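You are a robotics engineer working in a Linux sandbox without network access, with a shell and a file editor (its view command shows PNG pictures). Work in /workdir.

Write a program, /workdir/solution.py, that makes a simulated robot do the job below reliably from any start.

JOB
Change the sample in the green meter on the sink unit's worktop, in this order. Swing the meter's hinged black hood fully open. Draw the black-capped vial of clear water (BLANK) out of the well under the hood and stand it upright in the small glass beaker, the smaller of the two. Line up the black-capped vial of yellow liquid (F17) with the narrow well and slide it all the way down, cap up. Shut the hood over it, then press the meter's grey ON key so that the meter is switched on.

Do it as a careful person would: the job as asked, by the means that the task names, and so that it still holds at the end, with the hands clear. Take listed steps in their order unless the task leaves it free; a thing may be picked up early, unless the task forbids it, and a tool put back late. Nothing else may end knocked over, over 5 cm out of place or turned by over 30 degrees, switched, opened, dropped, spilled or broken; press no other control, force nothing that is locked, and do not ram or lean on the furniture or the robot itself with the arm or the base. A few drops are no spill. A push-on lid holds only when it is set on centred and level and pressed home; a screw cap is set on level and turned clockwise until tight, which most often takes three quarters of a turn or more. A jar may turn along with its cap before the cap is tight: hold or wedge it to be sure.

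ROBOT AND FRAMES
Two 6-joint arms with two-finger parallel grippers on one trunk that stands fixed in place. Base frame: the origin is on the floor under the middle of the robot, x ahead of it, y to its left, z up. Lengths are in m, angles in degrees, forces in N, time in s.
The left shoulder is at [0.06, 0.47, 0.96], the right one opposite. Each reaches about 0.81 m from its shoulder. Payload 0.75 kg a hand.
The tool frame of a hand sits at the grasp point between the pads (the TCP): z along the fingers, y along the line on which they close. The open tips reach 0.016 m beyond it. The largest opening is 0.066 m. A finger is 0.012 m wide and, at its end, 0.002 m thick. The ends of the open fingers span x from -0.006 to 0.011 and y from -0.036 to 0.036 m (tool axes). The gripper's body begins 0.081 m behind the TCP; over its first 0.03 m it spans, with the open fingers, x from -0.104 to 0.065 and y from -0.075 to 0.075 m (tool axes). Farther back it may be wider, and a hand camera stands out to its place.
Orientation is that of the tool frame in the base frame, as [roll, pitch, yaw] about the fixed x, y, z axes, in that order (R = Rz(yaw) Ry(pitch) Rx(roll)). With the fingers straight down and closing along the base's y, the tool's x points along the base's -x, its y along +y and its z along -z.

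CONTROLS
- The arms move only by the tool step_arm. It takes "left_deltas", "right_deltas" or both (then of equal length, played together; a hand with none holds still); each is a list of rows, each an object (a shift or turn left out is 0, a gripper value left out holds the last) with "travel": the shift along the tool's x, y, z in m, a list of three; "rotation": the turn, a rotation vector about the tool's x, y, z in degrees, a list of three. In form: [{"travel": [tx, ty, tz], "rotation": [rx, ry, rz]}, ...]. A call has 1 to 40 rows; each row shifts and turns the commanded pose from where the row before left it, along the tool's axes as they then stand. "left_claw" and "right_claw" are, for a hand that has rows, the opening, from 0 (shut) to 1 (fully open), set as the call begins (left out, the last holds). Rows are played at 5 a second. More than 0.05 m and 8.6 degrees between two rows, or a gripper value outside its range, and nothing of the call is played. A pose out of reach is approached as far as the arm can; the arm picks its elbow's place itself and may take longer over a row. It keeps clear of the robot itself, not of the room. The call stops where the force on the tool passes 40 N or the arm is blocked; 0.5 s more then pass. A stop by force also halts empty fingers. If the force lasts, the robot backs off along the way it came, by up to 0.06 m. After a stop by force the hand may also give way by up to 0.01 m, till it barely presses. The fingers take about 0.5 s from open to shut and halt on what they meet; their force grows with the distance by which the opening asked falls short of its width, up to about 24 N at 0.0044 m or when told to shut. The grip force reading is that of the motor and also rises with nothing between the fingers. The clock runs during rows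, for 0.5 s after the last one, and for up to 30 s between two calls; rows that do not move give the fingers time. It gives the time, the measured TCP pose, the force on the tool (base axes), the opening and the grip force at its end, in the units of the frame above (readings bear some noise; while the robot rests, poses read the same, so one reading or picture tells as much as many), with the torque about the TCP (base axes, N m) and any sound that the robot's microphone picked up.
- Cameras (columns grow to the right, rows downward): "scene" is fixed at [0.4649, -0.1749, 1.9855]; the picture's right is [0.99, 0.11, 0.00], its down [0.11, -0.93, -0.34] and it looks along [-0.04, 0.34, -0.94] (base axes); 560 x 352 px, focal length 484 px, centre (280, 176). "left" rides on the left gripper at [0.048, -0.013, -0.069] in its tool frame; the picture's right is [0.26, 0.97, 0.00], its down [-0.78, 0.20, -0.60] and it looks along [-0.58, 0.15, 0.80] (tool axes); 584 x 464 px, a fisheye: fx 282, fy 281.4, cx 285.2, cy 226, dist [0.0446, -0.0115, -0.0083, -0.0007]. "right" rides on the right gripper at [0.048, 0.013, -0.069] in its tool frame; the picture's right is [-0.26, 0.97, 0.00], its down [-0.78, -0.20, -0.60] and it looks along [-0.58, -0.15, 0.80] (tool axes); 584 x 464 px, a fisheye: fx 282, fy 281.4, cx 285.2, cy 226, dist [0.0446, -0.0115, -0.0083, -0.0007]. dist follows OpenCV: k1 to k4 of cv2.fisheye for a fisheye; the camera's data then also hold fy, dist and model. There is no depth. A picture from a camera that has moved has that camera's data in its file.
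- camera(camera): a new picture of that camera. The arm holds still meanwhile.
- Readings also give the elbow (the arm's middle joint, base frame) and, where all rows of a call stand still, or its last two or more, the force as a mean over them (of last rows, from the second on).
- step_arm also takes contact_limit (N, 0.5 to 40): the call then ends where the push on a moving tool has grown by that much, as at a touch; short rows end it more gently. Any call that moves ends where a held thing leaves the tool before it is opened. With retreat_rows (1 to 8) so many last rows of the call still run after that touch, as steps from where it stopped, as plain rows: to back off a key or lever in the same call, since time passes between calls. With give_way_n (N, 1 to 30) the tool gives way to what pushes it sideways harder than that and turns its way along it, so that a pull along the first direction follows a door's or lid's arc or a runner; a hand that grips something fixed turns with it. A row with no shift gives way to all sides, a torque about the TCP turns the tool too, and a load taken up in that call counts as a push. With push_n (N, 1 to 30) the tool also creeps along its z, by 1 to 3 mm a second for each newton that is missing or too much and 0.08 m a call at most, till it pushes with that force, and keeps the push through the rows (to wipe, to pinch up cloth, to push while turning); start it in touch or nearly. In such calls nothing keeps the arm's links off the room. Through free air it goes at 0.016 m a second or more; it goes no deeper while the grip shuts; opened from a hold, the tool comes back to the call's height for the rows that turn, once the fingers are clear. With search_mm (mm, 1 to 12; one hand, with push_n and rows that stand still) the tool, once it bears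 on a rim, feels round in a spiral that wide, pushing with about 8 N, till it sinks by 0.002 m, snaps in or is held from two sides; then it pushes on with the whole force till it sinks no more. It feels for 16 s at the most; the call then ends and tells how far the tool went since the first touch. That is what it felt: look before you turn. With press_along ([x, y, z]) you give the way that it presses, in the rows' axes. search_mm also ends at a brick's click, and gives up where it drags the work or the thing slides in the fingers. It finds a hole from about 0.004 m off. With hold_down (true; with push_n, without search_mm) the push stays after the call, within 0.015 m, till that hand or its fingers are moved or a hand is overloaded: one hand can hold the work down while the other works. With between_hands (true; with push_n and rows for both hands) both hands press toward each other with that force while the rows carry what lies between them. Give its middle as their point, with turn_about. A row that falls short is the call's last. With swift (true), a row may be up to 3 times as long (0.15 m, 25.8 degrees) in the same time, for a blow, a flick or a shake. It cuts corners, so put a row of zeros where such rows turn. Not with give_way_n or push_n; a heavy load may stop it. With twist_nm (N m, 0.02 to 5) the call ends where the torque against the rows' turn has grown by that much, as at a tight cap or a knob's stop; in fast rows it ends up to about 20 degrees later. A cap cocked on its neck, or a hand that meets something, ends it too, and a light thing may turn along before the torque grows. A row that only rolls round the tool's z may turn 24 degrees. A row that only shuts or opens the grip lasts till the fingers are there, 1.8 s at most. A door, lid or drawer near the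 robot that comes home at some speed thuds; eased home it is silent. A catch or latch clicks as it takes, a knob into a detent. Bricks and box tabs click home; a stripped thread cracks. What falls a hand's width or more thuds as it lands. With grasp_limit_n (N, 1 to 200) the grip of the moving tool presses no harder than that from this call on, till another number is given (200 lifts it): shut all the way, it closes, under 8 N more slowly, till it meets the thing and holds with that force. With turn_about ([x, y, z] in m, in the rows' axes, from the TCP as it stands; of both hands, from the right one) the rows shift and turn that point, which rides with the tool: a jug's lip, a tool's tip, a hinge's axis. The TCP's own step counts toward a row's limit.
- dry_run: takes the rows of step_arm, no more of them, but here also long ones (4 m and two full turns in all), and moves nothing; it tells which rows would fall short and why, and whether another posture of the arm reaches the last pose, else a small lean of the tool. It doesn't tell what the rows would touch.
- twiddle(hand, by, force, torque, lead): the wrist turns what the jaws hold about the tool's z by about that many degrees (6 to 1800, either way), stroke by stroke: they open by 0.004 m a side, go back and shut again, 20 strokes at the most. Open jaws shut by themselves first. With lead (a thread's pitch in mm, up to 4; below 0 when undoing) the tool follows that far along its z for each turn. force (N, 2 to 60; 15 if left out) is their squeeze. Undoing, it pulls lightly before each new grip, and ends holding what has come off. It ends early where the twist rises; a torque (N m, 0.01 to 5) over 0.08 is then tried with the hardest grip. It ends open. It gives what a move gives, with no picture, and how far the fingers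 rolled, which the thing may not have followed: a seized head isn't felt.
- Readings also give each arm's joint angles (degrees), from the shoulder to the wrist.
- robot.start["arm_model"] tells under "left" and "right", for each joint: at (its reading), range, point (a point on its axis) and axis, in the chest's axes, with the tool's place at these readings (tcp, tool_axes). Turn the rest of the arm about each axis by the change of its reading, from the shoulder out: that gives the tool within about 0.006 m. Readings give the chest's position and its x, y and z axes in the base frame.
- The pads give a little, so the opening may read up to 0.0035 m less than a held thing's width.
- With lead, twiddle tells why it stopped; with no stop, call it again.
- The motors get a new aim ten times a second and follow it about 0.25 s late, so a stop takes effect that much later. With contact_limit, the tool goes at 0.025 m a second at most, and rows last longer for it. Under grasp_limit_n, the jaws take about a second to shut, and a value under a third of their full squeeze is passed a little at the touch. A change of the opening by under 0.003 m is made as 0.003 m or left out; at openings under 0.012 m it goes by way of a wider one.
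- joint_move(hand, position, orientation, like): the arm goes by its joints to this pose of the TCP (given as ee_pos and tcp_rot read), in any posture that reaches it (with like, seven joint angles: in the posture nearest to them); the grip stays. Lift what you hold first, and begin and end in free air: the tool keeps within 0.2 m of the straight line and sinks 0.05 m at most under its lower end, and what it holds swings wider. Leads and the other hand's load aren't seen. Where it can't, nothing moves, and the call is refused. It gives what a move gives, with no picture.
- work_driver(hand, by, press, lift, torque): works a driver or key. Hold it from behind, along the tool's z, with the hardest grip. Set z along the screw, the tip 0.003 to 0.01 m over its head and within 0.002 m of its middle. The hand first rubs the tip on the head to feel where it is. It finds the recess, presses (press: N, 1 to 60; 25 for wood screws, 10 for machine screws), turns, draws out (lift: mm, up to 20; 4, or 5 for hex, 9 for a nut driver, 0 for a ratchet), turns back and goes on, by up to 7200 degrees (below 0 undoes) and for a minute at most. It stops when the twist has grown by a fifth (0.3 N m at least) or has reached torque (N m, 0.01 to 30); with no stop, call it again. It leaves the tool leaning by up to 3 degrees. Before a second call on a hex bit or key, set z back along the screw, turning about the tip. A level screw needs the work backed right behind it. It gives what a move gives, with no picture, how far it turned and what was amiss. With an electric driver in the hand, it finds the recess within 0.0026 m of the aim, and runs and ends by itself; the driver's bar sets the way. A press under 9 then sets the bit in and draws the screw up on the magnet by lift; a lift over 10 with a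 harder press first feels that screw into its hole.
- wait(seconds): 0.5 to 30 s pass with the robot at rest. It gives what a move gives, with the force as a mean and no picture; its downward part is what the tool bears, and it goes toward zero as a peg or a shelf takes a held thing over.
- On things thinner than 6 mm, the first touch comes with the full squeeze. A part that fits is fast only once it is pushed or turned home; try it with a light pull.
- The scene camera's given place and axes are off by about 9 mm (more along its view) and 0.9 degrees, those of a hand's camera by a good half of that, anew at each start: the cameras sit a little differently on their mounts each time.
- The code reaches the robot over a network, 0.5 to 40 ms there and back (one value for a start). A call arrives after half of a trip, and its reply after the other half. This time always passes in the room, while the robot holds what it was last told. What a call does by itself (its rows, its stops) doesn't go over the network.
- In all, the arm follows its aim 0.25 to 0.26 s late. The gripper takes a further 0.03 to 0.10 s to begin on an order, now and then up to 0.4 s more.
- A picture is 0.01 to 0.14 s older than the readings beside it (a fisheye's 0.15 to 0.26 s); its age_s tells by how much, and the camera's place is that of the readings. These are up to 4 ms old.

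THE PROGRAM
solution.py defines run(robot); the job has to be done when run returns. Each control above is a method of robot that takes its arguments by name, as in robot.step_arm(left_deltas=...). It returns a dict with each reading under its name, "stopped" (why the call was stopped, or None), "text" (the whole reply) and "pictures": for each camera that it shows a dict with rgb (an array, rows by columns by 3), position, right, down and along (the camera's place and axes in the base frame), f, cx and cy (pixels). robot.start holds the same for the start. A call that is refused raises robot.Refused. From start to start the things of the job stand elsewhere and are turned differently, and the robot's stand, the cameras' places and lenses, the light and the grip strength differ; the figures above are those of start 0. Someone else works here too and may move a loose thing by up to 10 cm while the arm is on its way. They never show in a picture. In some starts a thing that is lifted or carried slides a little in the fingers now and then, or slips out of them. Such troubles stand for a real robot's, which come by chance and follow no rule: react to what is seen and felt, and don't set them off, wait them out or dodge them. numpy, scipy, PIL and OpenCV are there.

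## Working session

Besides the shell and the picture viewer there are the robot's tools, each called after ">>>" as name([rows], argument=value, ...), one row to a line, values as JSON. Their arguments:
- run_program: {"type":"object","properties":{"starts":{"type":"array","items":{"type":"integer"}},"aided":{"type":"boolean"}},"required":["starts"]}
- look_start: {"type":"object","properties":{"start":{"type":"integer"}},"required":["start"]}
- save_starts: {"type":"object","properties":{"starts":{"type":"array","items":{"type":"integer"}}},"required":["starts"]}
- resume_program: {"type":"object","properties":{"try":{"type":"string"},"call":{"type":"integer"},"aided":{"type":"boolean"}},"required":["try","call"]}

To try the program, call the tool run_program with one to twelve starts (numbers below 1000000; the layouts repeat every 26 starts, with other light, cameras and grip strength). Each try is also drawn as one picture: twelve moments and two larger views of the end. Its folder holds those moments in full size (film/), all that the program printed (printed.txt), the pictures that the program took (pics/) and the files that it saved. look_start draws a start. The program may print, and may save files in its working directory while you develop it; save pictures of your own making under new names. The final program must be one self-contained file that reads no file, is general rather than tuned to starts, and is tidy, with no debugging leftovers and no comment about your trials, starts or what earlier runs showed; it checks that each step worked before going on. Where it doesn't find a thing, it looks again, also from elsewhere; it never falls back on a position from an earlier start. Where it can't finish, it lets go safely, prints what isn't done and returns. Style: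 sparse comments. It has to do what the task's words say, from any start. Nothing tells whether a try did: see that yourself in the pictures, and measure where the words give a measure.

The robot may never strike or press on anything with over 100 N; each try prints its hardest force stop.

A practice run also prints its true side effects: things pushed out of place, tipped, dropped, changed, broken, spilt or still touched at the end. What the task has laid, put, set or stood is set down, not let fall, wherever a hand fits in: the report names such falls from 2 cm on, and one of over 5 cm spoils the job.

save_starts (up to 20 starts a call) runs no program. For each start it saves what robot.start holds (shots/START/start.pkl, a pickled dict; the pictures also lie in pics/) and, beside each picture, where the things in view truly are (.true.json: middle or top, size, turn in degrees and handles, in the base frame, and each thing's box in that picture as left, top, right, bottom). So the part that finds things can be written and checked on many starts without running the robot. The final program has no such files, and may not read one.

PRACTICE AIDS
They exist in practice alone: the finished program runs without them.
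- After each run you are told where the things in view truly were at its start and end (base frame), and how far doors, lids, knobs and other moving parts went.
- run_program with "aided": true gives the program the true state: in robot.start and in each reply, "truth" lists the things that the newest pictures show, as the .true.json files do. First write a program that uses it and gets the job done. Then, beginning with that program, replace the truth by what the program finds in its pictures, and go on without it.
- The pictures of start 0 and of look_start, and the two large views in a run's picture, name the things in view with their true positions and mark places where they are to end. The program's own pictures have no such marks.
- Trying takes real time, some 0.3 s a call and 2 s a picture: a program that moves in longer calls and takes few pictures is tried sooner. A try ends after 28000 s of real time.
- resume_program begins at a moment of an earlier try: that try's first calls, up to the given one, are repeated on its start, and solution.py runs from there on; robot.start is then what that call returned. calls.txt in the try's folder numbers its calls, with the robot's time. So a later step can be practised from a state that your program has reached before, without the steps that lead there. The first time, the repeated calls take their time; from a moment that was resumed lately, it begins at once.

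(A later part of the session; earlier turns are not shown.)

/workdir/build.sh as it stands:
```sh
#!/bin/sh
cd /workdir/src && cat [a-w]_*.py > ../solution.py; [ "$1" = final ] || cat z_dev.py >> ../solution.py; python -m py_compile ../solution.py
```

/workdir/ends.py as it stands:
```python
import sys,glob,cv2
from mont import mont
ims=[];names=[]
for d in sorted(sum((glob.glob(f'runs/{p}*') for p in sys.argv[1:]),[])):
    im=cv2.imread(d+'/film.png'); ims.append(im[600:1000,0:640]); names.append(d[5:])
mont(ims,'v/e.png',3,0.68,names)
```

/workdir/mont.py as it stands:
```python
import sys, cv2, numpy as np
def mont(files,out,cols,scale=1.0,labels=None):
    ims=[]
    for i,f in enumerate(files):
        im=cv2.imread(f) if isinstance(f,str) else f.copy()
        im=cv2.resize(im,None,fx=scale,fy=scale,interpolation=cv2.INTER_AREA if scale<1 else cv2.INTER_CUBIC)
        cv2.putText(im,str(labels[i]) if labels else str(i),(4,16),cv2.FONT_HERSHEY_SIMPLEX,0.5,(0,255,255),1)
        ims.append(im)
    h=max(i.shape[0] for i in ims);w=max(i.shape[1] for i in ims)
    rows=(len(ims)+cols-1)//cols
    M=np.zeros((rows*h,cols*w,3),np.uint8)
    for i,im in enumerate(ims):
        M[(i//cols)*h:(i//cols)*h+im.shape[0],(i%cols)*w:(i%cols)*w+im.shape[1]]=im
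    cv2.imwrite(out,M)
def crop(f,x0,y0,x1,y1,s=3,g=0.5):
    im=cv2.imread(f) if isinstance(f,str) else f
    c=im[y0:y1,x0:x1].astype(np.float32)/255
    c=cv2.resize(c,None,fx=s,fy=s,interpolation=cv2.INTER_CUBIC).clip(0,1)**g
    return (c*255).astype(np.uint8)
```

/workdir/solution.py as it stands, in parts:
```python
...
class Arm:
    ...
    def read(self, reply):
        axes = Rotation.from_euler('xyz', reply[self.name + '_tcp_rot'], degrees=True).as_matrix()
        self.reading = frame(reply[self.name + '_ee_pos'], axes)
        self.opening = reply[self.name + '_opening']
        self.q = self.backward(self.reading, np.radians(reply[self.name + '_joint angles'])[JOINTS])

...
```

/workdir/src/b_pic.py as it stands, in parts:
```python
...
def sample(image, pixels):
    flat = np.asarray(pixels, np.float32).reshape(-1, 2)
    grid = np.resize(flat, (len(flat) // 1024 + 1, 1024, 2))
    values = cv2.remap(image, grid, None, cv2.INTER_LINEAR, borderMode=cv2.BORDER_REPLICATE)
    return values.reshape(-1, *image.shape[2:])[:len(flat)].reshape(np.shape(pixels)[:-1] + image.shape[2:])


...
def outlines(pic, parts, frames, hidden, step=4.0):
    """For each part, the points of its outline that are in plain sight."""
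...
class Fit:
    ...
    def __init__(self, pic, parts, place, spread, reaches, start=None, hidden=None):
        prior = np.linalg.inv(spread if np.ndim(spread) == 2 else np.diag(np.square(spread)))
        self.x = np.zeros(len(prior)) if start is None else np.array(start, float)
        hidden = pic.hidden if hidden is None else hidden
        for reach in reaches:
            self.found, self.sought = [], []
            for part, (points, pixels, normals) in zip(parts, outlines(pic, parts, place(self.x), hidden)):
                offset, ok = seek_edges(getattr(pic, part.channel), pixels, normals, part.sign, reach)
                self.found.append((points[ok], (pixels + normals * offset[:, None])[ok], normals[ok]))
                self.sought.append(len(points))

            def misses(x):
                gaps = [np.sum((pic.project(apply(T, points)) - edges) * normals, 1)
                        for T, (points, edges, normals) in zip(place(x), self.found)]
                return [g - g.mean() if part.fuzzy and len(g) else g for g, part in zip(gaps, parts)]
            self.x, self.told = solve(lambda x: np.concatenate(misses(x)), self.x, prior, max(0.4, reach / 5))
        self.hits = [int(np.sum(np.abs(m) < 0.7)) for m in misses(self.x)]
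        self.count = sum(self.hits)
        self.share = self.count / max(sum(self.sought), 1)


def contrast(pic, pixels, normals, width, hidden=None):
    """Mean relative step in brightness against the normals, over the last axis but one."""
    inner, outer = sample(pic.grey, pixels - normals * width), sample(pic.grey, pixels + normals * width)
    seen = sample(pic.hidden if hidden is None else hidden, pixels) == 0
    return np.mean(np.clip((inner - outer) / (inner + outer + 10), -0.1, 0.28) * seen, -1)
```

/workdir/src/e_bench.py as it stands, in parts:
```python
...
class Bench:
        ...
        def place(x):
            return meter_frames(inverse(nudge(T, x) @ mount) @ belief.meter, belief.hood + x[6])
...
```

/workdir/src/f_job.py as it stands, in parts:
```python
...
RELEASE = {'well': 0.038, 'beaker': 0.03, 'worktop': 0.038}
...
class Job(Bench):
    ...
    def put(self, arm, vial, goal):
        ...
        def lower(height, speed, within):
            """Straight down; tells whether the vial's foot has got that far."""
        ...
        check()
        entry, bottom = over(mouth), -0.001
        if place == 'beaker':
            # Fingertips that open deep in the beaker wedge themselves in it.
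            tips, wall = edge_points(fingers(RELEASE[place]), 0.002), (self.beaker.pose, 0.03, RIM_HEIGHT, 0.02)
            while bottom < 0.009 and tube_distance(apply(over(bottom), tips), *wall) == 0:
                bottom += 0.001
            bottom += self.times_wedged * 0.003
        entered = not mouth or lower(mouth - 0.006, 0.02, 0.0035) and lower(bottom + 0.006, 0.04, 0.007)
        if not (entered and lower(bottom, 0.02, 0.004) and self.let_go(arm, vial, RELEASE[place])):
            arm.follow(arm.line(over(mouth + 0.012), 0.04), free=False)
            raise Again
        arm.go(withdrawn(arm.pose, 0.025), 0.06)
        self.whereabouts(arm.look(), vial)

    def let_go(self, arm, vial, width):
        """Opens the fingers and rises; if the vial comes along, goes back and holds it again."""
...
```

```bash
cd /workdir && cp solution.py old/sol_032_dev.py && python - <<'E'
import re
p='src/f_job.py'
s=open(p).read()
old="""        entered = not mouth or lower(mouth - 0.006, 0.02, 0.0035) and lower(bottom + 0.006, 0.04, 0.007)
        if not (entered and lower(bottom, 0.02, 0.004) and self.let_go(arm, vial, RELEASE[place])):
"""
new="""        stages = [(mouth - 0.006, 0.02, 0.0035), (mouth - 0.013, 0.02, 0.005), (bottom + 0.006, 0.04, 0.007)]
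        entered = not mouth or all(lower(*stage) for stage in stages)
        if not (entered and lower(bottom, 0.02, 0.004) and self.let_go(arm, vial, RELEASE[place])):
"""
assert old in s
open(p,'w').write(s.replace(old,new))
E
grep -n "hidden=" src/*.py; grep -n "Fit(\|contrast(" src/*.py; cat src/z_dev.py; cat st.py
```

```text
src/b_pic.py:165:    def __init__(self, pic, parts, place, spread, reaches, start=None, hidden=None):
src/b_pic.py:186:def contrast(pic, pixels, normals, width, hidden=None):
src/z_dev.py:32:    if p is not None: l.update(pose=p.pose, given=p.given, focal=p.focal, centre=p.centre, dist=p.dist, hidden=np.packbits(p.hidden > 0))
src/b_pic.py:186:def contrast(pic, pixels, normals, width, hidden=None):
src/c_model.py:78:    score = np.concatenate([contrast(pic, pic.project(apply(view, points - some[:, None])), -normals, 3)
src/c_model.py:84:        fits.append(Fit(pic, parts, lambda x: [inverse(nudge(given, x))] * 2, [0.007] * 6, (6, 4, 3, 2, 2),
src/c_model2.py:61:    fit = Fit(pic, parts, lambda x: [view @ about_cap(pose, x)] * len(parts), np.add(spread, 1e-6), reaches)
src/c_model2.py:101:            score = contrast(pic, pic.project(points), normals, 3)
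src/c_model2.py:112:        scores.append(contrast(pic, pixels, -normals, 4) * np.sqrt(len(pixels)) if len(pixels) else 0)
src/e_bench.py:229:        fit = Fit(pic, BODY + HOOD, place, spread, (9, 5, 3, 2))
src/e_bench.py:233:            swing = swings[np.argmax(contrast(pic, pic.project(points @ swings), normals, 3))]
src/e_bench.py:235:            fit = Fit(pic, BODY + HOOD, place, spread, (14, 9, 5, 3, 2, 2), start)


# ---- development hooks
import pickle as _pk, functools as _ft, traceback as _tb, time as _time
np.set_printoptions(precision=2, suppress=True, linewidth=200)
_U = np.array([1000] * 3 + [57.3] * 3)
_N = open('notes.txt', 'w'); _LOG = []; _S = dict(job=None, depth=0, T={}, call=0)
def note(*a): print('  ' * _S['depth'] + ' '.join(map(str, a)), file=_N, flush=True)
def _fmt(x):
    if isinstance(x, (Arm, Thing)): return x.name
    if isinstance(x, Picture): return 'pic%s' % getattr(x, 'n', '?')
    if isinstance(x, np.ndarray): return str(np.round((x[:3, 3] if x.shape == (4, 4) else x) * 1000, 1))
    if isinstance(x, float): return '%.4g' % x
    if isinstance(x, (tuple, list)): return '(' + ', '.join(map(_fmt, x)) + ')'
    return str(x)
def _trace(cls, name, after=None, quiet=False):
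    f = getattr(cls, name, None)
    if f is None: return
    @_ft.wraps(f)
    def g(self, *a, **k):
        if not quiet: note('>', name, _fmt(a), k or '', '#%d' % _S['call'])
        _S['depth'] += 1
        try: r = f(self, *a, **k)
        except Exception as e:
            note('!!', name, repr(e)); raise
        finally: _S['depth'] -= 1
        if after: after(self, a, r)
        return r
    setattr(cls, name, g)
def _slim(l):
    p = l.pop('pic', None)
    if p is not None: l.update(pose=p.pose, given=p.given, focal=p.focal, centre=p.centre, dist=p.dist, hidden=np.packbits(p.hidden > 0))
def _keep(pic, arm):
    for l in _LOG[:-1]: _slim(l)
    j = _S['job']; pic.n = len(_LOG); h = j.vial_in('hand')
    _LOG.append(dict(pic=pic, call=_S['call'], arm=arm and arm.name, tool=arm and arm.pose, mount=arm and arm.mount, opening=arm and arm.opening, q=arm and arm.q, meter=j.belief.meter, hood=j.belief.hood,
                     held=h and h.name, in_hand=h and h.in_hand.copy(), beaker=j.beaker.pose, truth=_S.get('last'), dots=[]))
    note('pic', pic.n, arm and arm.name)
_F0 = Fit.__init__
def _finit(self, pic, *a, **k):
    _F0(self, pic, *a, **k)
    if hasattr(pic, 'n'): _LOG[pic.n]['dots'].append(np.vstack([f[1] for f in self.found]))
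    note('fit', _fmt(pic), self.hits, self.sought, '%.2f' % self.share, *(['sur %.0f' % (self.x[:6] @ np.linalg.solve(a[2][:6, :6] + np.diag(AIM_NOISE ** 2), self.x[:6]))] if len(self.x) == 7 else []), 'x', self.x * 1000)
Fit.__init__ = _finit
def _tracked(j, a, r):
    B = j.belief; arm = a[1] if len(a) > 1 else None
    if hasattr(a[0], 'n') and r: _LOG[a[0].n].update(meter=B.meter, hood=B.hood, tool=arm and arm.pose, tracked=True)
    note('track', r, 'meter', B.x[:4] * [1000, 1000, 1000, 57.3], 'hood %.1f' % np.degrees(B.hood), *(('dq', np.degrees(B.errors(arm.name)[0]), 'rest', B.errors(arm.name)[1] * _U) if arm else ()))
_trace(Arm, 'look', lambda s, a, r: _keep(r, s), True); _trace(Job, 'scene', lambda s, a, r: _keep(r, None), True)
_trace(Arm, 'follow', lambda s, a, r: note('mv', s.name[0], len(a[0]), _fmt(a[0][-1]), 'miss', gap(s.pose, a[0][-1]) * _U, 'F', _S['r'][s.name + '_contact_force'], 'op', s.opening, r or ''), True)
_trace(Arm, 'grip', lambda s, a, r: note('grip', a, r, _S['r'][s.name + '_grip_force']), True)
_trace(Job, 'track', _tracked, True)
def _where(x):
    if x.place == 'hand': return 'in_hand %s %.1f' % (np.round(apply(inverse(x.in_hand), GRIP) * 1000, 1), np.degrees(np.arctan2(-x.in_hand[0, 2], -x.in_hand[2, 2])))
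    return '%s %s' % (x.place, _fmt(x.pose))
for _n in ('see', 'confirm', 'plan', 'hood_plan', 'see_meter', 'display_lit', 'in_well', 'whereabouts', 'see_lying', 'lying_plan'):
    _trace(Job, _n, lambda s, a, r, n=_n: note(n, '->', _fmt(r), *[x.name[4:] + ' ' + _where(x) for x in a if isinstance(x, Thing)]), True)
_trace(Job, 'look', lambda s, a, r: s.vial_in('hand') and note(_where(s.vial_in('hand'))), True)
for _n in ('survey', 'calibrate', 'view_meter', 'locate', 'swing_hood', 'lead_hood', 'switch_on', 'press_key', 'pick', 'put', 'bring', 'recover', 'search', 'pick_lying', 'finish', 'refresh', 'lay'):
    _trace(Job, _n)
_LEARN = []
_L0 = Arm.learn
def _learn(s, way):
    _LEARN.append((s.name, s.q.copy(), s.command.copy(), way.copy(), s.forward(s.q)[1][2].copy(), s.lag(s.q, way), bool(_S['job'].vial_in('hand')))); _L0(s, way)
Arm.learn = _learn
_J0 = Job.__init__
def _jinit(self, robot): _S['job'] = self; _J0(self, robot)
Job.__init__ = _jinit
class _Spy:
    def __init__(s, r): s.r = r; s.start = r.start; s.Refused = r.Refused; s.rec = []
    def __getattr__(s, n):
        def f(**k):
            r = getattr(s.r, n)(**k); _S['call'] += 1
            s.rec.append((n, k, {a: b for a, b in r.items() if a != 'pictures'}))
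            if 'left_ee_pos' in r: _S['r'] = r
            extra = [l for l in r['text'].split('\n') if l and not l.startswith(('t:', 'left', 'right', 'chest'))]
            if n != 'camera' and extra: note('TEXT', extra)
            if n == 'camera':
                _S['last'] = r.get('truth')
                if r.get('truth'): note('true', [(t['name'].split()[-1], t.get('centre'), t.get('now', t.get('tilt'))) for t in r['truth'] if t['name'] in ('meter hood', 'small beaker', 'sample vial', 'turbidity meter')])
            return r
        return f
_run = run
def run(robot):
    spy = _Spy(robot); t0 = _time.process_time()
    try: _run(spy)
    finally:
        note('cpu', _time.process_time() - t0)
        for l in _LOG: _slim(l)
        import resource; note('rss', resource.getrusage(resource.RUSAGE_SELF).ru_maxrss // 1024)
        _pk.dump(_LEARN, open('learn.pkl', 'wb')); _pk.dump(_LOG, open('log.pkl', 'wb')); _pk.dump(spy.rec, open('rec.pkl', 'wb'))
import sys,re,glob,numpy as np
for d in sorted(sum((glob.glob(f'runs/{p}*') for p in sys.argv[1:]),[])):
    L=open(d+'/notes.txt').read().split('\n'); out=[]; cur=None
    for l in L:
        m=re.match(r' *> pick \((\w)\w+, (\d+), the (\w)',l)
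        if m: cur=[m[1]+m[2]+m[3],[]]; out.append(cur)
        m=re.match(r' *in_hand \[(.*)\] (.*)',l)
        if m and cur: cur[1].append([*map(float,m[1].split()),float(m[2])])
    s=' '.join('%s(z%.1f,%.1f,a%.1f)'%(n,v[0][2],np.ptp(np.array(v)[:,2]),np.ptp(np.array(v)[:,3])) if v else n+'(-)' for n,v in out)
    ex=[re.sub(r'\(.*','',l.strip()[3:]) for l in L if l.strip().startswith('!!')]
    tx={l.strip()[5:] for l in L if 'TEXT' in l}-{"['heard: click']"}
    print(d[5:],s,'| lead',sum('> lead_hood' in l for l in L),'press',sum('> press_key' in l for l in L),'| F',sum('-> False' in l and 'display' not in l or 'track False' in l for l in L),ex or '',tx or '')
```

```bash
cd /workdir && python - <<'E'
p='src/b_pic.py'
s=open(p).read()
s=s.replace("spread, reaches, start=None, hidden=None):","spread, reaches, start=None):")
s=s.replace("        hidden = pic.hidden if hidden is None else hidden\n","")
s=s.replace("outlines(pic, parts, place(self.x), hidden)):","outlines(pic, parts, place(self.x), pic.hidden)):")
s=s.replace("def contrast(pic, pixels, normals, width, hidden=None):","def contrast(pic, pixels, normals, width):")
s=s.replace("    seen = sample(pic.hidden if hidden is None else hidden, pixels) == 0\n","    seen = sample(pic.hidden, pixels) == 0\n")
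open(p,'w').write(s)
E
./build.sh && awk 'length>120' src/[a-w]_*.py; sed -n 160,192p src/b_pic.py; python -c "
print([x%26 for x in [18629, 404080, 300187, 594586, 725783, 577662, 695496, 319148, 300299, 616732, 624657, 94385]])"
```

```text
class Fit:
    """Pulls the outlines of parts onto a picture's edges; place(x) gives their frames in the camera's."""

    def __init__(self, pic, parts, place, spread, reaches, start=None):
        prior = np.linalg.inv(spread if np.ndim(spread) == 2 else np.diag(np.square(spread)))
        self.x = np.zeros(len(prior)) if start is None else np.array(start, float)
        for reach in reaches:
            self.found, self.sought = [], []
            for part, (points, pixels, normals) in zip(parts, outlines(pic, parts, place(self.x), pic.hidden)):
                offset, ok = seek_edges(getattr(pic, part.channel), pixels, normals, part.sign, reach)
                self.found.append((points[ok], (pixels + normals * offset[:, None])[ok], normals[ok]))
                self.sought.append(len(points))

            def misses(x):
                gaps = [np.sum((pic.project(apply(T, points)) - edges) * normals, 1)
                        for T, (points, edges, normals) in zip(place(x), self.found)]
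                return [g - g.mean() if part.fuzzy and len(g) else g for g, part in zip(gaps, parts)]
            self.x, self.told = solve(lambda x: np.concatenate(misses(x)), self.x, prior, max(0.4, reach / 5))
        self.hits = [int(np.sum(np.abs(m) < 0.7)) for m in misses(self.x)]
        self.count = sum(self.hits)
        self.share = self.count / max(sum(self.sought), 1)


def contrast(pic, pixels, normals, width):
    """Mean relative step in brightness against the normals, over the last axis but one."""
    inner, outer = sample(pic.grey, pixels - normals * width), sample(pic.grey, pixels + normals * width)
    seen = sample(pic.hidden, pixels) == 0
    return np.mean(np.clip((inner - outer) / (inner + outer + 10), -0.1, 0.28) * seen, -1)


[13, 14, 17, 18, 19, 20, 22, 24, 25, 12, 7, 5]
```

>>> run_program(starts=[18629,404080,300187,594586,725783,577662,695496,319148,300299,616732,624657,94385])

```text
start 18629: the program ran to its end; ended at 189 s after 128 calls; force stops 0; side effects: none; picture: runs/033_start18629/film.png
truly, at the start (base frame, m): meter hood middle [0.447, 0.25, 0.99], turned to -0.0 degrees (shut 0.0, open 100.0); small beaker middle [0.374, 0.08, 0.946], turned -88.0 degrees; sample vial middle [0.429, 0.1, 0.945], turned 90.0 degrees; meter power key middle [0.314, 0.27, 0.963], slid to -0.0 (shut 0.0, open 0.002); meter read key middle [0.314, 0.23, 0.963], slid to -0.0 (shut 0.0, open 0.002); turbidity meter middle [0.396, 0.25, 0.936], turned 0.0 degrees; vial cap middle [0.429, 0.1, 0.977], turned 90.0 degrees; sponge middle [0.4, -0.2, 0.926]
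truly, at the end (base frame, m): meter hood middle [0.447, 0.25, 0.99], turned to 0.0 degrees (shut 0.0, open 100.0); sample vial middle [0.375, 0.077, 0.948], turned 68.0 degrees; small beaker middle [0.374, 0.08, 0.946], turned -88.0 degrees; meter power key middle [0.314, 0.271, 0.963], slid to -0.0 (shut 0.0, open 0.002); meter read key middle [0.314, 0.231, 0.963], slid to -0.0 (shut 0.0, open 0.002); turbidity meter middle [0.397, 0.251, 0.936], turned 0.0 degrees; sponge middle [0.4, -0.2, 0.926]; tap spout middle [0.75, -0.552, 1.182], turned to 0.0 degrees (shut 0.0, open 60.0); dish cloth middle [0.534, 0.703, 0.851], its own corners [[0.665, 0.579, 0.851], [0.662, 0.817, 0.853], [0.419, 0.818, 0.851], [0.422, 0.581, 0.852]], 100% lying open; jar lid middle [0.749, 0.42, 0.966], turned 90.0 degrees; vial cap middle [0.375, 0.077, 0.98], turned 68.0 degrees; dry yeast jar middle [0.749, 0.42, 0.94], turned 90.0 degrees
truly, parts that move: meter hood turns from 0 (shut) to 100 (open) degrees: -0 at the start, -0 to 100 on the way, 0 at the end; meter power key slides from 0 (shut) to 2 (open) mm: -0 at the start, -0 to 2 on the way, -0 at the end; meter read key slides from 0 (shut) to 2 (open) mm: -0 at the start, -0 to -0 on the way, -0 at the end; tap spout turns from 0 (shut) to 60 (open) degrees: 0 at the start, 0 to 0 on the way, 0 at the end; top sink unit drawer slides from 0 (shut) to 475 (open) mm: 0 at the start, 0 to 0 on the way, 0 at the end; second sink unit drawer slides from 0 (shut) to 475 (open) mm: 0 at the start, 0 to 0 on the way, 0 at the end

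start 404080: the program ran to its end; ended at 195 s after 133 calls; force stops 0; side effects: none; picture: runs/033_start404080/film.png
truly, at the start (base frame, m): meter hood middle [0.455, 0.2, 0.99], turned to -0.0 degrees (shut 0.0, open 100.0); small beaker middle [0.355, -0.019, 0.946], turned -82.0 degrees; sample vial middle [0.437, 0.05, 0.945], turned 90.0 degrees; meter power key middle [0.322, 0.22, 0.963], slid to -0.0 (shut 0.0, open 0.002); meter read key middle [0.322, 0.18, 0.963], slid to -0.0 (shut 0.0, open 0.002); turbidity meter middle [0.404, 0.2, 0.936], turned 0.0 degrees; sponge middle [0.4, -0.25, 0.926]; vial cap middle [0.437, 0.05, 0.977], turned 90.0 degrees
truly, at the end (base frame, m): meter hood middle [0.454, 0.2, 0.99], turned to -0.0 degrees (shut 0.0, open 100.0); sample vial middle [0.355, -0.025, 0.948], turned 79.0 degrees; small beaker middle [0.354, -0.02, 0.946], turned -80.0 degrees; meter power key middle [0.322, 0.22, 0.963], slid to -0.0 (shut 0.0, open 0.002); sponge middle [0.4, -0.25, 0.926]; meter read key middle [0.322, 0.18, 0.963], slid to -0.0 (shut 0.0, open 0.002); turbidity meter middle [0.404, 0.2, 0.936], turned 0.0 degrees; dish cloth middle [0.534, 0.653, 0.851], its own corners [[0.665, 0.529, 0.851], [0.662, 0.767, 0.853], [0.419, 0.768, 0.851], [0.422, 0.531, 0.852]], 100% lying open; tap spout middle [0.75, -0.602, 1.182], turned to 0.0 degrees (shut 0.0, open 60.0); waste jug middle [0.597, -0.15, 0.982], turned 100.0 degrees
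truly, parts that move: meter hood turns from 0 (shut) to 100 (open) degrees: -0 at the start, -0 to 100 on the way, -0 at the end; meter power key slides from 0 (shut) to 2 (open) mm: -0 at the start, -0 to 2 on the way, -0 at the end; meter read key slides from 0 (shut) to 2 (open) mm: -0 at the start, -0 to -0 on the way, -0 at the end; tap spout turns from 0 (shut) to 60 (open) degrees: 0 at the start, 0 to 0 on the way, 0 at the end; top sink unit drawer slides from 0 (shut) to 475 (open) mm: 0 at the start, 0 to 0 on the way, 0 at the end; second sink unit drawer slides from 0 (shut) to 475 (open) mm: 0 at the start, 0 to 0 on the way, 0 at the end

start 300187: the program ran to its end; ended at 189 s after 128 calls; force stops 0; side effects: none; picture: runs/033_start300187/film.png
truly, at the start (base frame, m): meter hood middle [0.55, 0.2, 0.99], turned to -0.0 degrees (shut 0.0, open 100.0); small beaker middle [0.39, -0.019, 0.946], turned -155.0 degrees; sample vial middle [0.532, 0.05, 0.945], turned 90.0 degrees; meter well top [0.552, 0.2, 0.922], turned 0.0 degrees; meter power key middle [0.417, 0.22, 0.963], slid to -0.0 (shut 0.0, open 0.002); meter read key middle [0.417, 0.18, 0.963], slid to -0.0 (shut 0.0, open 0.002); turbidity meter middle [0.499, 0.2, 0.936], turned 0.0 degrees; sponge middle [0.4, -0.25, 0.926]; vial cap middle [0.532, 0.05, 0.977], turned 90.0 degrees
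truly, at the end (base frame, m): meter hood middle [0.551, 0.2, 0.99], turned to -0.0 degrees (shut 0.0, open 100.0); sample vial middle [0.391, -0.022, 0.948], turned 62.0 degrees; small beaker middle [0.39, -0.019, 0.946], turned -155.0 degrees; meter power key middle [0.418, 0.219, 0.963], slid to -0.0 (shut 0.0, open 0.002); sponge middle [0.4, -0.25, 0.926]; meter read key middle [0.418, 0.179, 0.963], slid to -0.0 (shut 0.0, open 0.002); turbidity meter middle [0.501, 0.2, 0.936], turned 0.0 degrees; dish cloth middle [0.534, 0.653, 0.851], its own corners [[0.665, 0.529, 0.851], [0.662, 0.767, 0.853], [0.419, 0.768, 0.851], [0.422, 0.531, 0.852]], 100% lying open; tap spout middle [0.75, -0.602, 1.182], turned to 0.0 degrees (shut 0.0, open 60.0)
truly, parts that move: meter hood turns from 0 (shut) to 100 (open) degrees: -0 at the start, -0 to 100 on the way, -0 at the end; meter power key slides from 0 (shut) to 2 (open) mm: -0 at the start, -0 to 2 on the way, -0 at the end; meter read key slides from 0 (shut) to 2 (open) mm: -0 at the start, -0 to -0 on the way, -0 at the end; tap spout turns from 0 (shut) to 60 (open) degrees: 0 at the start, 0 to 0 on the way, 0 at the end; top sink unit drawer slides from 0 (shut) to 475 (open) mm: 0 at the start, 0 to 0 on the way, 0 at the end; second sink unit drawer slides from 0 (shut) to 475 (open) mm: 0 at the start, 0 to 0 on the way, 0 at the end

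start 594586: the program ran to its end; ended at 187 s after 125 calls; force stops 0; side effects: none; picture: runs/033_start594586/film.png
truly, at the start (base frame, m): meter hood middle [0.568, 0.295, 0.99], turned to -0.0 degrees (shut 0.0, open 100.0); small beaker middle [0.419, 0.023, 0.946], turned -138.0 degrees; sample vial middle [0.55, 0.145, 0.945], turned 90.0 degrees; meter power key middle [0.435, 0.315, 0.963], slid to -0.0 (shut 0.0, open 0.002); meter read key middle [0.435, 0.275, 0.963], slid to -0.0 (shut 0.0, open 0.002); turbidity meter middle [0.517, 0.295, 0.936], turned 0.0 degrees; vial cap middle [0.55, 0.145, 0.977], turned 90.0 degrees; sponge middle [0.45, -0.2, 0.926]
truly, at the end (base frame, m): meter hood middle [0.568, 0.295, 0.99], turned to -0.0 degrees (shut 0.0, open 100.0); sample vial middle [0.419, 0.02, 0.948], turned 57.0 degrees; small beaker middle [0.419, 0.023, 0.946], turned -138.0 degrees; meter power key middle [0.435, 0.315, 0.963], slid to -0.0 (shut 0.0, open 0.002); meter read key middle [0.435, 0.275, 0.963], slid to -0.0 (shut 0.0, open 0.002); turbidity meter middle [0.518, 0.295, 0.936], turned 0.0 degrees; sponge middle [0.45, -0.2, 0.926]; dish cloth middle [0.584, 0.703, 0.851], its own corners [[0.715, 0.579, 0.851], [0.712, 0.817, 0.853], [0.469, 0.818, 0.851], [0.472, 0.581, 0.852]], 100% lying open
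truly, parts that move: meter hood turns from 0 (shut) to 100 (open) degrees: -0 at the start, -0 to 99.9 on the way, -0 at the end; meter power key slides from 0 (shut) to 2 (open) mm: -0 at the start, -0 to 2 on the way, -0 at the end; meter read key slides from 0 (shut) to 2 (open) mm: -0 at the start, -0 to -0 on the way, -0 at the end; tap spout turns from 0 (shut) to 60 (open) degrees: 0 at the start, 0 to 0 on the way, 0 at the end; top sink unit drawer slides from 0 (shut) to 475 (open) mm: 0 at the start, 0 to 0 on the way, 0 at the end; second sink unit drawer slides from 0 (shut) to 475 (open) mm: 0 at the start, 0 to 0 on the way, 0 at the end

start 725783: the program ran to its end; ended at 195 s after 132 calls; force stops 0; side effects: none; picture: runs/033_start725783/film.png
truly, at the start (base frame, m): meter hood middle [0.441, 0.2, 0.99], turned to -0.0 degrees (shut 0.0, open 100.0); small beaker middle [0.352, -0.035, 0.946], turned 94.0 degrees; sample vial middle [0.423, 0.05, 0.945], turned 90.0 degrees; meter power key middle [0.308, 0.22, 0.963], slid to -0.0 (shut 0.0, open 0.002); meter read key middle [0.308, 0.18, 0.963], slid to -0.0 (shut 0.0, open 0.002); turbidity meter middle [0.39, 0.2, 0.936], turned 0.0 degrees; vial cap middle [0.423, 0.05, 0.977], turned 90.0 degrees; sponge middle [0.4, -0.25, 0.926]
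truly, at the end (base frame, m): meter hood middle [0.441, 0.201, 0.99], turned to -0.0 degrees (shut 0.0, open 100.0); sample vial middle [0.352, -0.035, 0.948], turned 77.0 degrees; small beaker middle [0.352, -0.035, 0.946], turned 94.0 degrees; meter power key middle [0.308, 0.221, 0.963], slid to -0.0 (shut 0.0, open 0.002); sponge middle [0.4, -0.25, 0.926]; turbidity meter middle [0.391, 0.201, 0.936], turned 0.0 degrees; meter read key middle [0.308, 0.181, 0.963], slid to -0.0 (shut 0.0, open 0.002); dish cloth middle [0.534, 0.653, 0.851], its own corners [[0.665, 0.529, 0.851], [0.662, 0.767, 0.853], [0.419, 0.768, 0.851], [0.422, 0.531, 0.852]], 100% lying open; tap spout middle [0.75, -0.602, 1.182], turned to 0.0 degrees (shut 0.0, open 60.0); waste jug middle [0.583, -0.15, 0.982], turned 100.0 degrees; jar lid middle [0.743, 0.37, 0.966], turned 90.0 degrees
truly, parts that move: meter hood turns from 0 (shut) to 100 (open) degrees: -0 at the start, -0 to 100 on the way, -0 at the end; meter power key slides from 0 (shut) to 2 (open) mm: -0 at the start, -0 to 2 on the way, -0 at the end; meter read key slides from 0 (shut) to 2 (open) mm: -0 at the start, -0 to -0 on the way, -0 at the end; tap spout turns from 0 (shut) to 60 (open) degrees: 0 at the start, 0 to 0 on the way, 0 at the end; top sink unit drawer slides from 0 (shut) to 475 (open) mm: 0 at the start, 0 to 0 on the way, 0 at the end; second sink unit drawer slides from 0 (shut) to 475 (open) mm: 0 at the start, 0 to 0 on the way, 0 at the end

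start 577662: the program ran to its end; ended at 187 s after 127 calls; force stops 0; side effects: none; picture: runs/033_start577662/film.png
truly, at the start (base frame, m): meter hood middle [0.518, 0.209, 0.99], turned to -0.0 degrees (shut 0.0, open 100.0); small beaker middle [0.37, -0.058, 0.946], turned -47.0 degrees; sample vial middle [0.5, 0.059, 0.945], turned 90.0 degrees; meter power key middle [0.385, 0.229, 0.963], slid to -0.0 (shut 0.0, open 0.002); meter read key middle [0.385, 0.189, 0.963], slid to -0.0 (shut 0.0, open 0.002); turbidity meter middle [0.467, 0.209, 0.936], turned 0.0 degrees; vial cap middle [0.5, 0.059, 0.977], turned 90.0 degrees; sponge middle [0.4, -0.15, 0.926]
truly, at the end (base frame, m): meter hood middle [0.518, 0.209, 0.99], turned to -0.0 degrees (shut 0.0, open 100.0); sample vial middle [0.373, -0.059, 0.948], turned 71.0 degrees; small beaker middle [0.37, -0.058, 0.946], turned -47.0 degrees; meter power key middle [0.385, 0.229, 0.963], slid to -0.0 (shut 0.0, open 0.002); meter read key middle [0.385, 0.189, 0.963], slid to -0.0 (shut 0.0, open 0.002); turbidity meter middle [0.468, 0.209, 0.936], turned 0.0 degrees; sponge middle [0.4, -0.15, 0.926]; tap spout middle [0.75, -0.502, 1.182], turned to 0.0 degrees (shut 0.0, open 60.0); vial cap middle [0.373, -0.059, 0.98], turned 71.0 degrees
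truly, parts that move: meter hood turns from 0 (shut) to 100 (open) degrees: -0 at the start, -0 to 100 on the way, -0 at the end; meter power key slides from 0 (shut) to 2 (open) mm: -0 at the start, -0 to 2 on the way, -0 at the end; meter read key slides from 0 (shut) to 2 (open) mm: -0 at the start, -0 to -0 on the way, -0 at the end; tap spout turns from 0 (shut) to 60 (open) degrees: 0 at the start, 0 to 0 on the way, 0 at the end; top sink unit drawer slides from 0 (shut) to 475 (open) mm: 0 at the start, 0 to 0 on the way, 0 at the end; second sink unit drawer slides from 0 (shut) to 475 (open) mm: 0 at the start, 0 to 0 on the way, 0 at the end

start 695496: the program ran to its end; ended at 194 s after 129 calls; force stops 0; side effects: none; picture: runs/033_start695496/film.png
truly, at the start (base frame, m): meter hood middle [0.518, 0.159, 0.99], turned to -0.0 degrees (shut 0.0, open 100.0); small beaker middle [0.344, -0.054, 0.946], turned -119.0 degrees; sample vial middle [0.5, 0.009, 0.945], turned 90.0 degrees; meter well top [0.52, 0.159, 0.922], turned 0.0 degrees; meter power key middle [0.385, 0.179, 0.963], slid to -0.0 (shut 0.0, open 0.002); meter read key middle [0.385, 0.139, 0.963], slid to -0.0 (shut 0.0, open 0.002); turbidity meter middle [0.467, 0.159, 0.936], turned 0.0 degrees; vial cap middle [0.5, 0.009, 0.977], turned 90.0 degrees; sponge middle [0.4, -0.2, 0.926]
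truly, at the end (base frame, m): meter hood middle [0.518, 0.159, 0.99], turned to -0.0 degrees (shut 0.0, open 100.0); sample vial middle [0.345, -0.057, 0.948], turned 74.0 degrees; small beaker middle [0.344, -0.054, 0.946], turned -119.0 degrees; meter power key middle [0.385, 0.179, 0.963], slid to -0.0 (shut 0.0, open 0.002); sponge middle [0.4, -0.2, 0.926]; meter read key middle [0.385, 0.139, 0.963], slid to -0.0 (shut 0.0, open 0.002); turbidity meter middle [0.468, 0.159, 0.936], turned 0.0 degrees; tap spout middle [0.75, -0.552, 1.182], turned to 0.0 degrees (shut 0.0, open 60.0); dish cloth middle [0.534, 0.703, 0.851], its own corners [[0.665, 0.579, 0.851], [0.662, 0.817, 0.853], [0.419, 0.818, 0.851], [0.422, 0.581, 0.852]], 100% lying open; waste jug middle [0.66, -0.191, 0.982], turned 100.0 degrees; vial cap middle [0.345, -0.057, 0.98], turned 74.0 degrees
truly, parts that move: meter hood turns from 0 (shut) to 100 (open) degrees: -0 at the start, -0 to 100 on the way, -0 at the end; meter power key slides from 0 (shut) to 2 (open) mm: -0 at the start, -0 to 2 on the way, -0 at the end; meter read key slides from 0 (shut) to 2 (open) mm: -0 at the start, -0 to -0 on the way, -0 at the end; tap spout turns from 0 (shut) to 60 (open) degrees: 0 at the start, 0 to 0 on the way, 0 at the end; top sink unit drawer slides from 0 (shut) to 475 (open) mm: 0 at the start, 0 to 0 on the way, 0 at the end; second sink unit drawer slides from 0 (shut) to 475 (open) mm: 0 at the start, 0 to 0 on the way, 0 at the end

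start 319148: the program ran to its end; ended at 200 s after 135 calls; force stops 0; side effects: none; picture: runs/033_start319148/film.png
truly, at the start (base frame, m): meter hood middle [0.518, 0.208, 0.99], turned to -0.0 degrees (shut 0.0, open 100.0); small beaker middle [0.392, 0.066, 0.946], turned 117.0 degrees; sample vial middle [0.5, 0.058, 0.945], turned 90.0 degrees; meter well top [0.52, 0.208, 0.922], turned 0.0 degrees; meter power key middle [0.385, 0.228, 0.963], slid to -0.0 (shut 0.0, open 0.002); meter read key middle [0.385, 0.188, 0.963], slid to -0.0 (shut 0.0, open 0.002); turbidity meter middle [0.467, 0.208, 0.936], turned 0.0 degrees; vial cap middle [0.5, 0.058, 0.977], turned 90.0 degrees; sponge middle [0.4, -0.2, 0.926]; top sink unit drawer middle [0.525, 0.178, 0.787], slid to 0.0 (shut 0.0, open 0.475)
truly, at the end (base frame, m): meter hood middle [0.519, 0.209, 0.99], turned to -0.0 degrees (shut 0.0, open 100.0); sample vial middle [0.393, 0.066, 0.948], turned 67.0 degrees; small beaker middle [0.392, 0.066, 0.946], turned 117.0 degrees; meter power key middle [0.387, 0.231, 0.963], slid to -0.0 (shut 0.0, open 0.002); meter read key middle [0.386, 0.191, 0.963], slid to -0.0 (shut 0.0, open 0.002); turbidity meter middle [0.469, 0.21, 0.936], turned -1.0 degrees; sponge middle [0.4, -0.2, 0.926]; tap spout middle [0.75, -0.552, 1.182], turned to 0.0 degrees (shut 0.0, open 60.0); dish cloth middle [0.534, 0.703, 0.851], its own corners [[0.665, 0.579, 0.851], [0.662, 0.817, 0.853], [0.419, 0.818, 0.851], [0.422, 0.581, 0.852]], 100% lying open; vial cap middle [0.393, 0.066, 0.98], turned 67.0 degrees
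truly, parts that move: meter hood turns from 0 (shut) to 100 (open) degrees: -0 at the start, -0 to 100 on the way, -0 at the end; meter power key slides from 0 (shut) to 2 (open) mm: -0 at the start, -0 to 2 on the way, -0 at the end; meter read key slides from 0 (shut) to 2 (open) mm: -0 at the start, -0 to -0 on the way, -0 at the end; top sink unit drawer slides from 0 (shut) to 475 (open) mm: 0 at the start, 0 to 0 on the way, 0 at the end; tap spout turns from 0 (shut) to 60 (open) degrees: 0 at the start, 0 to 0 on the way, 0 at the end; second sink unit drawer slides from 0 (shut) to 475 (open) mm: 0 at the start, 0 to 0 on the way, 0 at the end

start 300299: the program ran to its end; ended at 197 s after 130 calls; force stops 0; side effects: none; picture: runs/033_start300299/film.png
truly, at the start (base frame, m): meter hood middle [0.483, 0.3, 0.99], turned to -0.0 degrees (shut 0.0, open 100.0); small beaker middle [0.415, -0.002, 0.946], turned 63.0 degrees; sample vial middle [0.465, 0.15, 0.945], turned 90.0 degrees; meter power key middle [0.35, 0.32, 0.963], slid to -0.0 (shut 0.0, open 0.002); meter read key middle [0.35, 0.28, 0.963], slid to -0.0 (shut 0.0, open 0.002); turbidity meter middle [0.432, 0.3, 0.936], turned 0.0 degrees; vial cap middle [0.465, 0.15, 0.977], turned 90.0 degrees; sponge middle [0.4, -0.15, 0.926]; top sink unit drawer middle [0.525, 0.228, 0.787], slid to 0.0 (shut 0.0, open 0.475)
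truly, at the end (base frame, m): meter hood middle [0.483, 0.301, 0.99], turned to -0.0 degrees (shut 0.0, open 100.0); sample vial middle [0.417, -0.003, 0.948], turned 59.0 degrees; small beaker middle [0.415, -0.002, 0.946], turned 63.0 degrees; meter power key middle [0.35, 0.32, 0.963], slid to -0.0 (shut 0.0, open 0.002); meter read key middle [0.35, 0.28, 0.963], slid to -0.0 (shut 0.0, open 0.002); turbidity meter middle [0.433, 0.3, 0.936], turned 0.0 degrees; sponge middle [0.4, -0.15, 0.926]; tap spout middle [0.75, -0.502, 1.182], turned to 0.0 degrees (shut 0.0, open 60.0); dish cloth middle [0.534, 0.753, 0.851], its own corners [[0.665, 0.629, 0.851], [0.662, 0.867, 0.853], [0.419, 0.868, 0.851], [0.422, 0.631, 0.852]], 100% lying open
truly, parts that move: meter hood turns from 0 (shut) to 100 (open) degrees: -0 at the start, -0 to 100 on the way, -0 at the end; meter power key slides from 0 (shut) to 2 (open) mm: -0 at the start, -0 to 2 on the way, -0 at the end; meter read key slides from 0 (shut) to 2 (open) mm: -0 at the start, -0 to -0 on the way, -0 at the end; top sink unit drawer slides from 0 (shut) to 475 (open) mm: 0 at the start, 0 to 0 on the way, 0 at the end; tap spout turns from 0 (shut) to 60 (open) degrees: 0 at the start, 0 to 0 on the way, 0 at the end; second sink unit drawer slides from 0 (shut) to 475 (open) mm: 0 at the start, 0 to 0 on the way, 0 at the end

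start 616732: the program ran to its end; ended at 218 s after 150 calls; force stops 0; side effects: none; picture: runs/033_start616732/film.png
truly, at the start (base frame, m): meter hood middle [0.518, -0.121, 0.99], turned to -0.0 degrees (shut 0.0, open 100.0); small beaker middle [0.413, -0.272, 0.946], turned -16.0 degrees; sample vial middle [0.5, -0.271, 0.945], turned 90.0 degrees; meter well top [0.52, -0.121, 0.922], turned 0.0 degrees; meter power key middle [0.385, -0.101, 0.963], slid to -0.0 (shut 0.0, open 0.002); meter read key middle [0.385, -0.141, 0.963], slid to -0.0 (shut 0.0, open 0.002); vial cap middle [0.5, -0.271, 0.977], turned 90.0 degrees; turbidity meter middle [0.468, -0.121, 0.936], turned 0.0 degrees; sponge middle [0.4, -0.5, 0.926]; dish cloth middle [0.534, 0.403, 0.851], its own corners [[0.665, 0.279, 0.851], [0.662, 0.517, 0.853], [0.418, 0.518, 0.851], [0.422, 0.281, 0.852]], 100% lying open; waste jug middle [0.661, -0.47, 0.982], turned 100.0 degrees
truly, at the end (base frame, m): meter hood middle [0.518, -0.121, 0.99], turned to -0.0 degrees (shut 0.0, open 100.0); sample vial middle [0.414, -0.272, 0.948], turned 82.0 degrees; small beaker middle [0.413, -0.272, 0.946], turned -16.0 degrees; meter well top [0.52, -0.121, 0.922], turned 0.0 degrees; meter power key middle [0.385, -0.102, 0.963], slid to -0.0 (shut 0.0, open 0.002); sponge middle [0.4, -0.5, 0.926]; vial cap middle [0.414, -0.272, 0.98], turned 82.0 degrees; waste jug middle [0.661, -0.47, 0.982], turned 100.0 degrees; dish cloth middle [0.534, 0.403, 0.851], its own corners [[0.665, 0.279, 0.851], [0.662, 0.517, 0.853], [0.418, 0.518, 0.851], [0.422, 0.281, 0.852]], 100% lying open; meter read key middle [0.386, -0.142, 0.963], slid to -0.0 (shut 0.0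, open 0.002); turbidity meter middle [0.468, -0.121, 0.936], turned 0.0 degrees
truly, parts that move: meter hood turns from 0 (shut) to 100 (open) degrees: -0 at the start, -0 to 100 on the way, -0 at the end; meter power key slides from 0 (shut) to 2 (open) mm: -0 at the start, -0 to 2 on the way, -0 at the end; meter read key slides from 0 (shut) to 2 (open) mm: -0 at the start, -0 to -0 on the way, -0 at the end; top sink unit drawer slides from 0 (shut) to 475 (open) mm: 0 at the start, 0 to 0 on the way, 0 at the end; second sink unit drawer slides from 0 (shut) to 475 (open) mm: 0 at the start, 0 to 0 on the way, 0 at the end

start 624657: the program ran to its end; ended at 249 s after 164 calls; force stops 0; side effects: none; picture: runs/033_start624657/film.png
truly, at the start (base frame, m): meter hood middle [0.518, 0.057, 0.99], turned to -0.0 degrees (shut 0.0, open 100.0); small beaker middle [0.344, -0.114, 0.946], turned 167.0 degrees; sample vial middle [0.5, -0.093, 0.945], turned 90.0 degrees; meter power key middle [0.385, 0.077, 0.963], slid to -0.0 (shut 0.0, open 0.002); meter read key middle [0.385, 0.037, 0.963], slid to -0.0 (shut 0.0, open 0.002); turbidity meter middle [0.467, 0.057, 0.936], turned 0.0 degrees; vial cap middle [0.5, -0.093, 0.977], turned 90.0 degrees; sponge middle [0.4, -0.3, 0.926]
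truly, at the end (base frame, m): meter hood middle [0.519, 0.058, 0.99], turned to 0.0 degrees (shut 0.0, open 100.0); sample vial middle [0.345, -0.117, 0.948], turned 77.0 degrees; small beaker middle [0.344, -0.114, 0.946], turned 167.0 degrees; meter power key middle [0.388, 0.082, 0.963], slid to -0.0 (shut 0.0, open 0.002); sponge middle [0.4, -0.3, 0.926]; dish cloth middle [0.534, 0.603, 0.851], its own corners [[0.665, 0.479, 0.851], [0.662, 0.717, 0.853], [0.419, 0.718, 0.851], [0.422, 0.481, 0.852]], 100% lying open; vial cap middle [0.345, -0.117, 0.98], turned 77.0 degrees; waste jug middle [0.66, -0.293, 0.982], turned 100.0 degrees; tap spout middle [0.75, -0.652, 1.182], turned to 0.0 degrees (shut 0.0, open 60.0)
truly, parts that move: meter hood turns from 0 (shut) to 100 (open) degrees: -0 at the start, -0 to 100 on the way, 0 at the end; meter power key slides from 0 (shut) to 2 (open) mm: -0 at the start, -0 to 2 on the way, -0 at the end; meter read key slides from 0 (shut) to 2 (open) mm: -0 at the start, -0 to -0 on the way, -0 at the end; top sink unit drawer slides from 0 (shut) to 475 (open) mm: 0 at the start, 0 to 0 on the way, 0 at the end; tap spout turns from 0 (shut) to 60 (open) degrees: 0 at the start, 0 to 0 on the way, 0 at the end; second sink unit drawer slides from 0 (shut) to 475 (open) mm: 0 at the start, 0 to 0 on the way, 0 at the end

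start 94385: the program ran to its end; ended at 257 s after 171 calls; force stops 0; side effects: none; picture: runs/033_start94385/film.png
truly, at the start (base frame, m): meter hood middle [0.476, 0.05, 0.99], turned to -0.0 degrees (shut 0.0, open 100.0); small beaker middle [0.384, -0.101, 0.946], turned 144.0 degrees; sample vial middle [0.458, -0.1, 0.945], turned 90.0 degrees; meter power key middle [0.343, 0.07, 0.963], slid to -0.0 (shut 0.0, open 0.002); meter read key middle [0.343, 0.03, 0.963], slid to -0.0 (shut 0.0, open 0.002); vial cap middle [0.458, -0.1, 0.977], turned 90.0 degrees; turbidity meter middle [0.425, 0.05, 0.936], turned 0.0 degrees; sponge middle [0.4, -0.4, 0.926]; waste jug middle [0.619, -0.299, 0.982], turned 100.0 degrees
truly, at the end (base frame, m): meter hood middle [0.476, 0.05, 0.99], turned to 0.0 degrees (shut 0.0, open 100.0); sample vial middle [0.383, -0.102, 0.948], turned 74.0 degrees; small beaker middle [0.384, -0.101, 0.946], turned 144.0 degrees; meter power key middle [0.343, 0.071, 0.963], slid to -0.0 (shut 0.0, open 0.002); sponge middle [0.4, -0.4, 0.926]; waste jug middle [0.619, -0.299, 0.982], turned 100.0 degrees; dish cloth middle [0.534, 0.503, 0.851], its own corners [[0.665, 0.379, 0.851], [0.662, 0.617, 0.853], [0.418, 0.618, 0.851], [0.422, 0.381, 0.852]], 100% lying open; vial cap middle [0.383, -0.102, 0.98], turned 74.0 degrees
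truly, parts that move: meter hood turns from 0 (shut) to 100 (open) degrees: -0 at the start, -0 to 100 on the way, 0 at the end; meter power key slides from 0 (shut) to 2 (open) mm: -0 at the start, -0 to 2 on the way, -0 at the end; meter read key slides from 0 (shut) to 2 (open) mm: -0 at the start, -0 to -0 on the way, -0 at the end; top sink unit drawer slides from 0 (shut) to 475 (open) mm: 0 at the start, 0 to 0 on the way, 0 at the end; second sink unit drawer slides from 0 (shut) to 475 (open) mm: 0 at the start, 0 to 0 on the way, 0 at the end
```

```bash
cd /workdir && python st.py 033 && cat runs/033*/printed.txt | head; python ends.py 033
```

```text
033_start18629 l30B(z68.8,0.3,a0.2) l25F(z68.3,0.8,a2.6) | lead 2 press 1 | F 1  
033_start300187 l35B(z68.8,0.4,a0.6) l40F(z68.7,0.6,a4.9) | lead 2 press 1 | F 4  
033_start300299 l35B(z69.9,0.4,a0.7) l30F(z70.2,1.0,a1.5) | lead 2 press 1 | F 5  
033_start319148 l30B(z67.8,0.1,a0.6) l35F(z68.3,0.2,a0.9) | lead 2 press 1 | F 1  
033_start404080 l35B(z69.4,0.1,a0.4) l35F(z68.6,0.3,a2.6) | lead 2 press 1 | F 2  
033_start577662 l40B(z67.7,0.3,a0.3) l35F(z67.4,0.4,a3.1) | lead 2 press 1 | F 5  
033_start594586 l30B(z70.8,0.4,a0.4) l35F(z69.0,0.2,a1.8) | lead 2 press 1 | F 5  {"['heard: thud']"}
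033_start616732 r30B(z70.0,0.3,a0.6) r30F(z68.8,0.3,a3.3) | lead 2 press 1 | F 1 ['put Again'] 
033_start624657 l45B(z69.6,0.2,a0.6) r30F(z69.0,0.5,a0.2) l45F(z68.0,0.1,a0.2) | lead 2 press 1 | F 3  
033_start695496 l35B(z67.6,0.6,a1.0) l45F(z71.7,0.1,a0.3) | lead 2 press 1 | F 4  {"['heard: thud']"}
033_start725783 l35B(z68.3,0.4,a0.9) l30F(z67.2,0.3,a0.9) | lead 2 press 1 | F 2  
033_start94385 l45B(z68.7,0.2,a0.4) r30F(z69.5,0.2,a0.3) r45F(z69.0,0.1,a2.0) | lead 2 press 1 | F 6  
```

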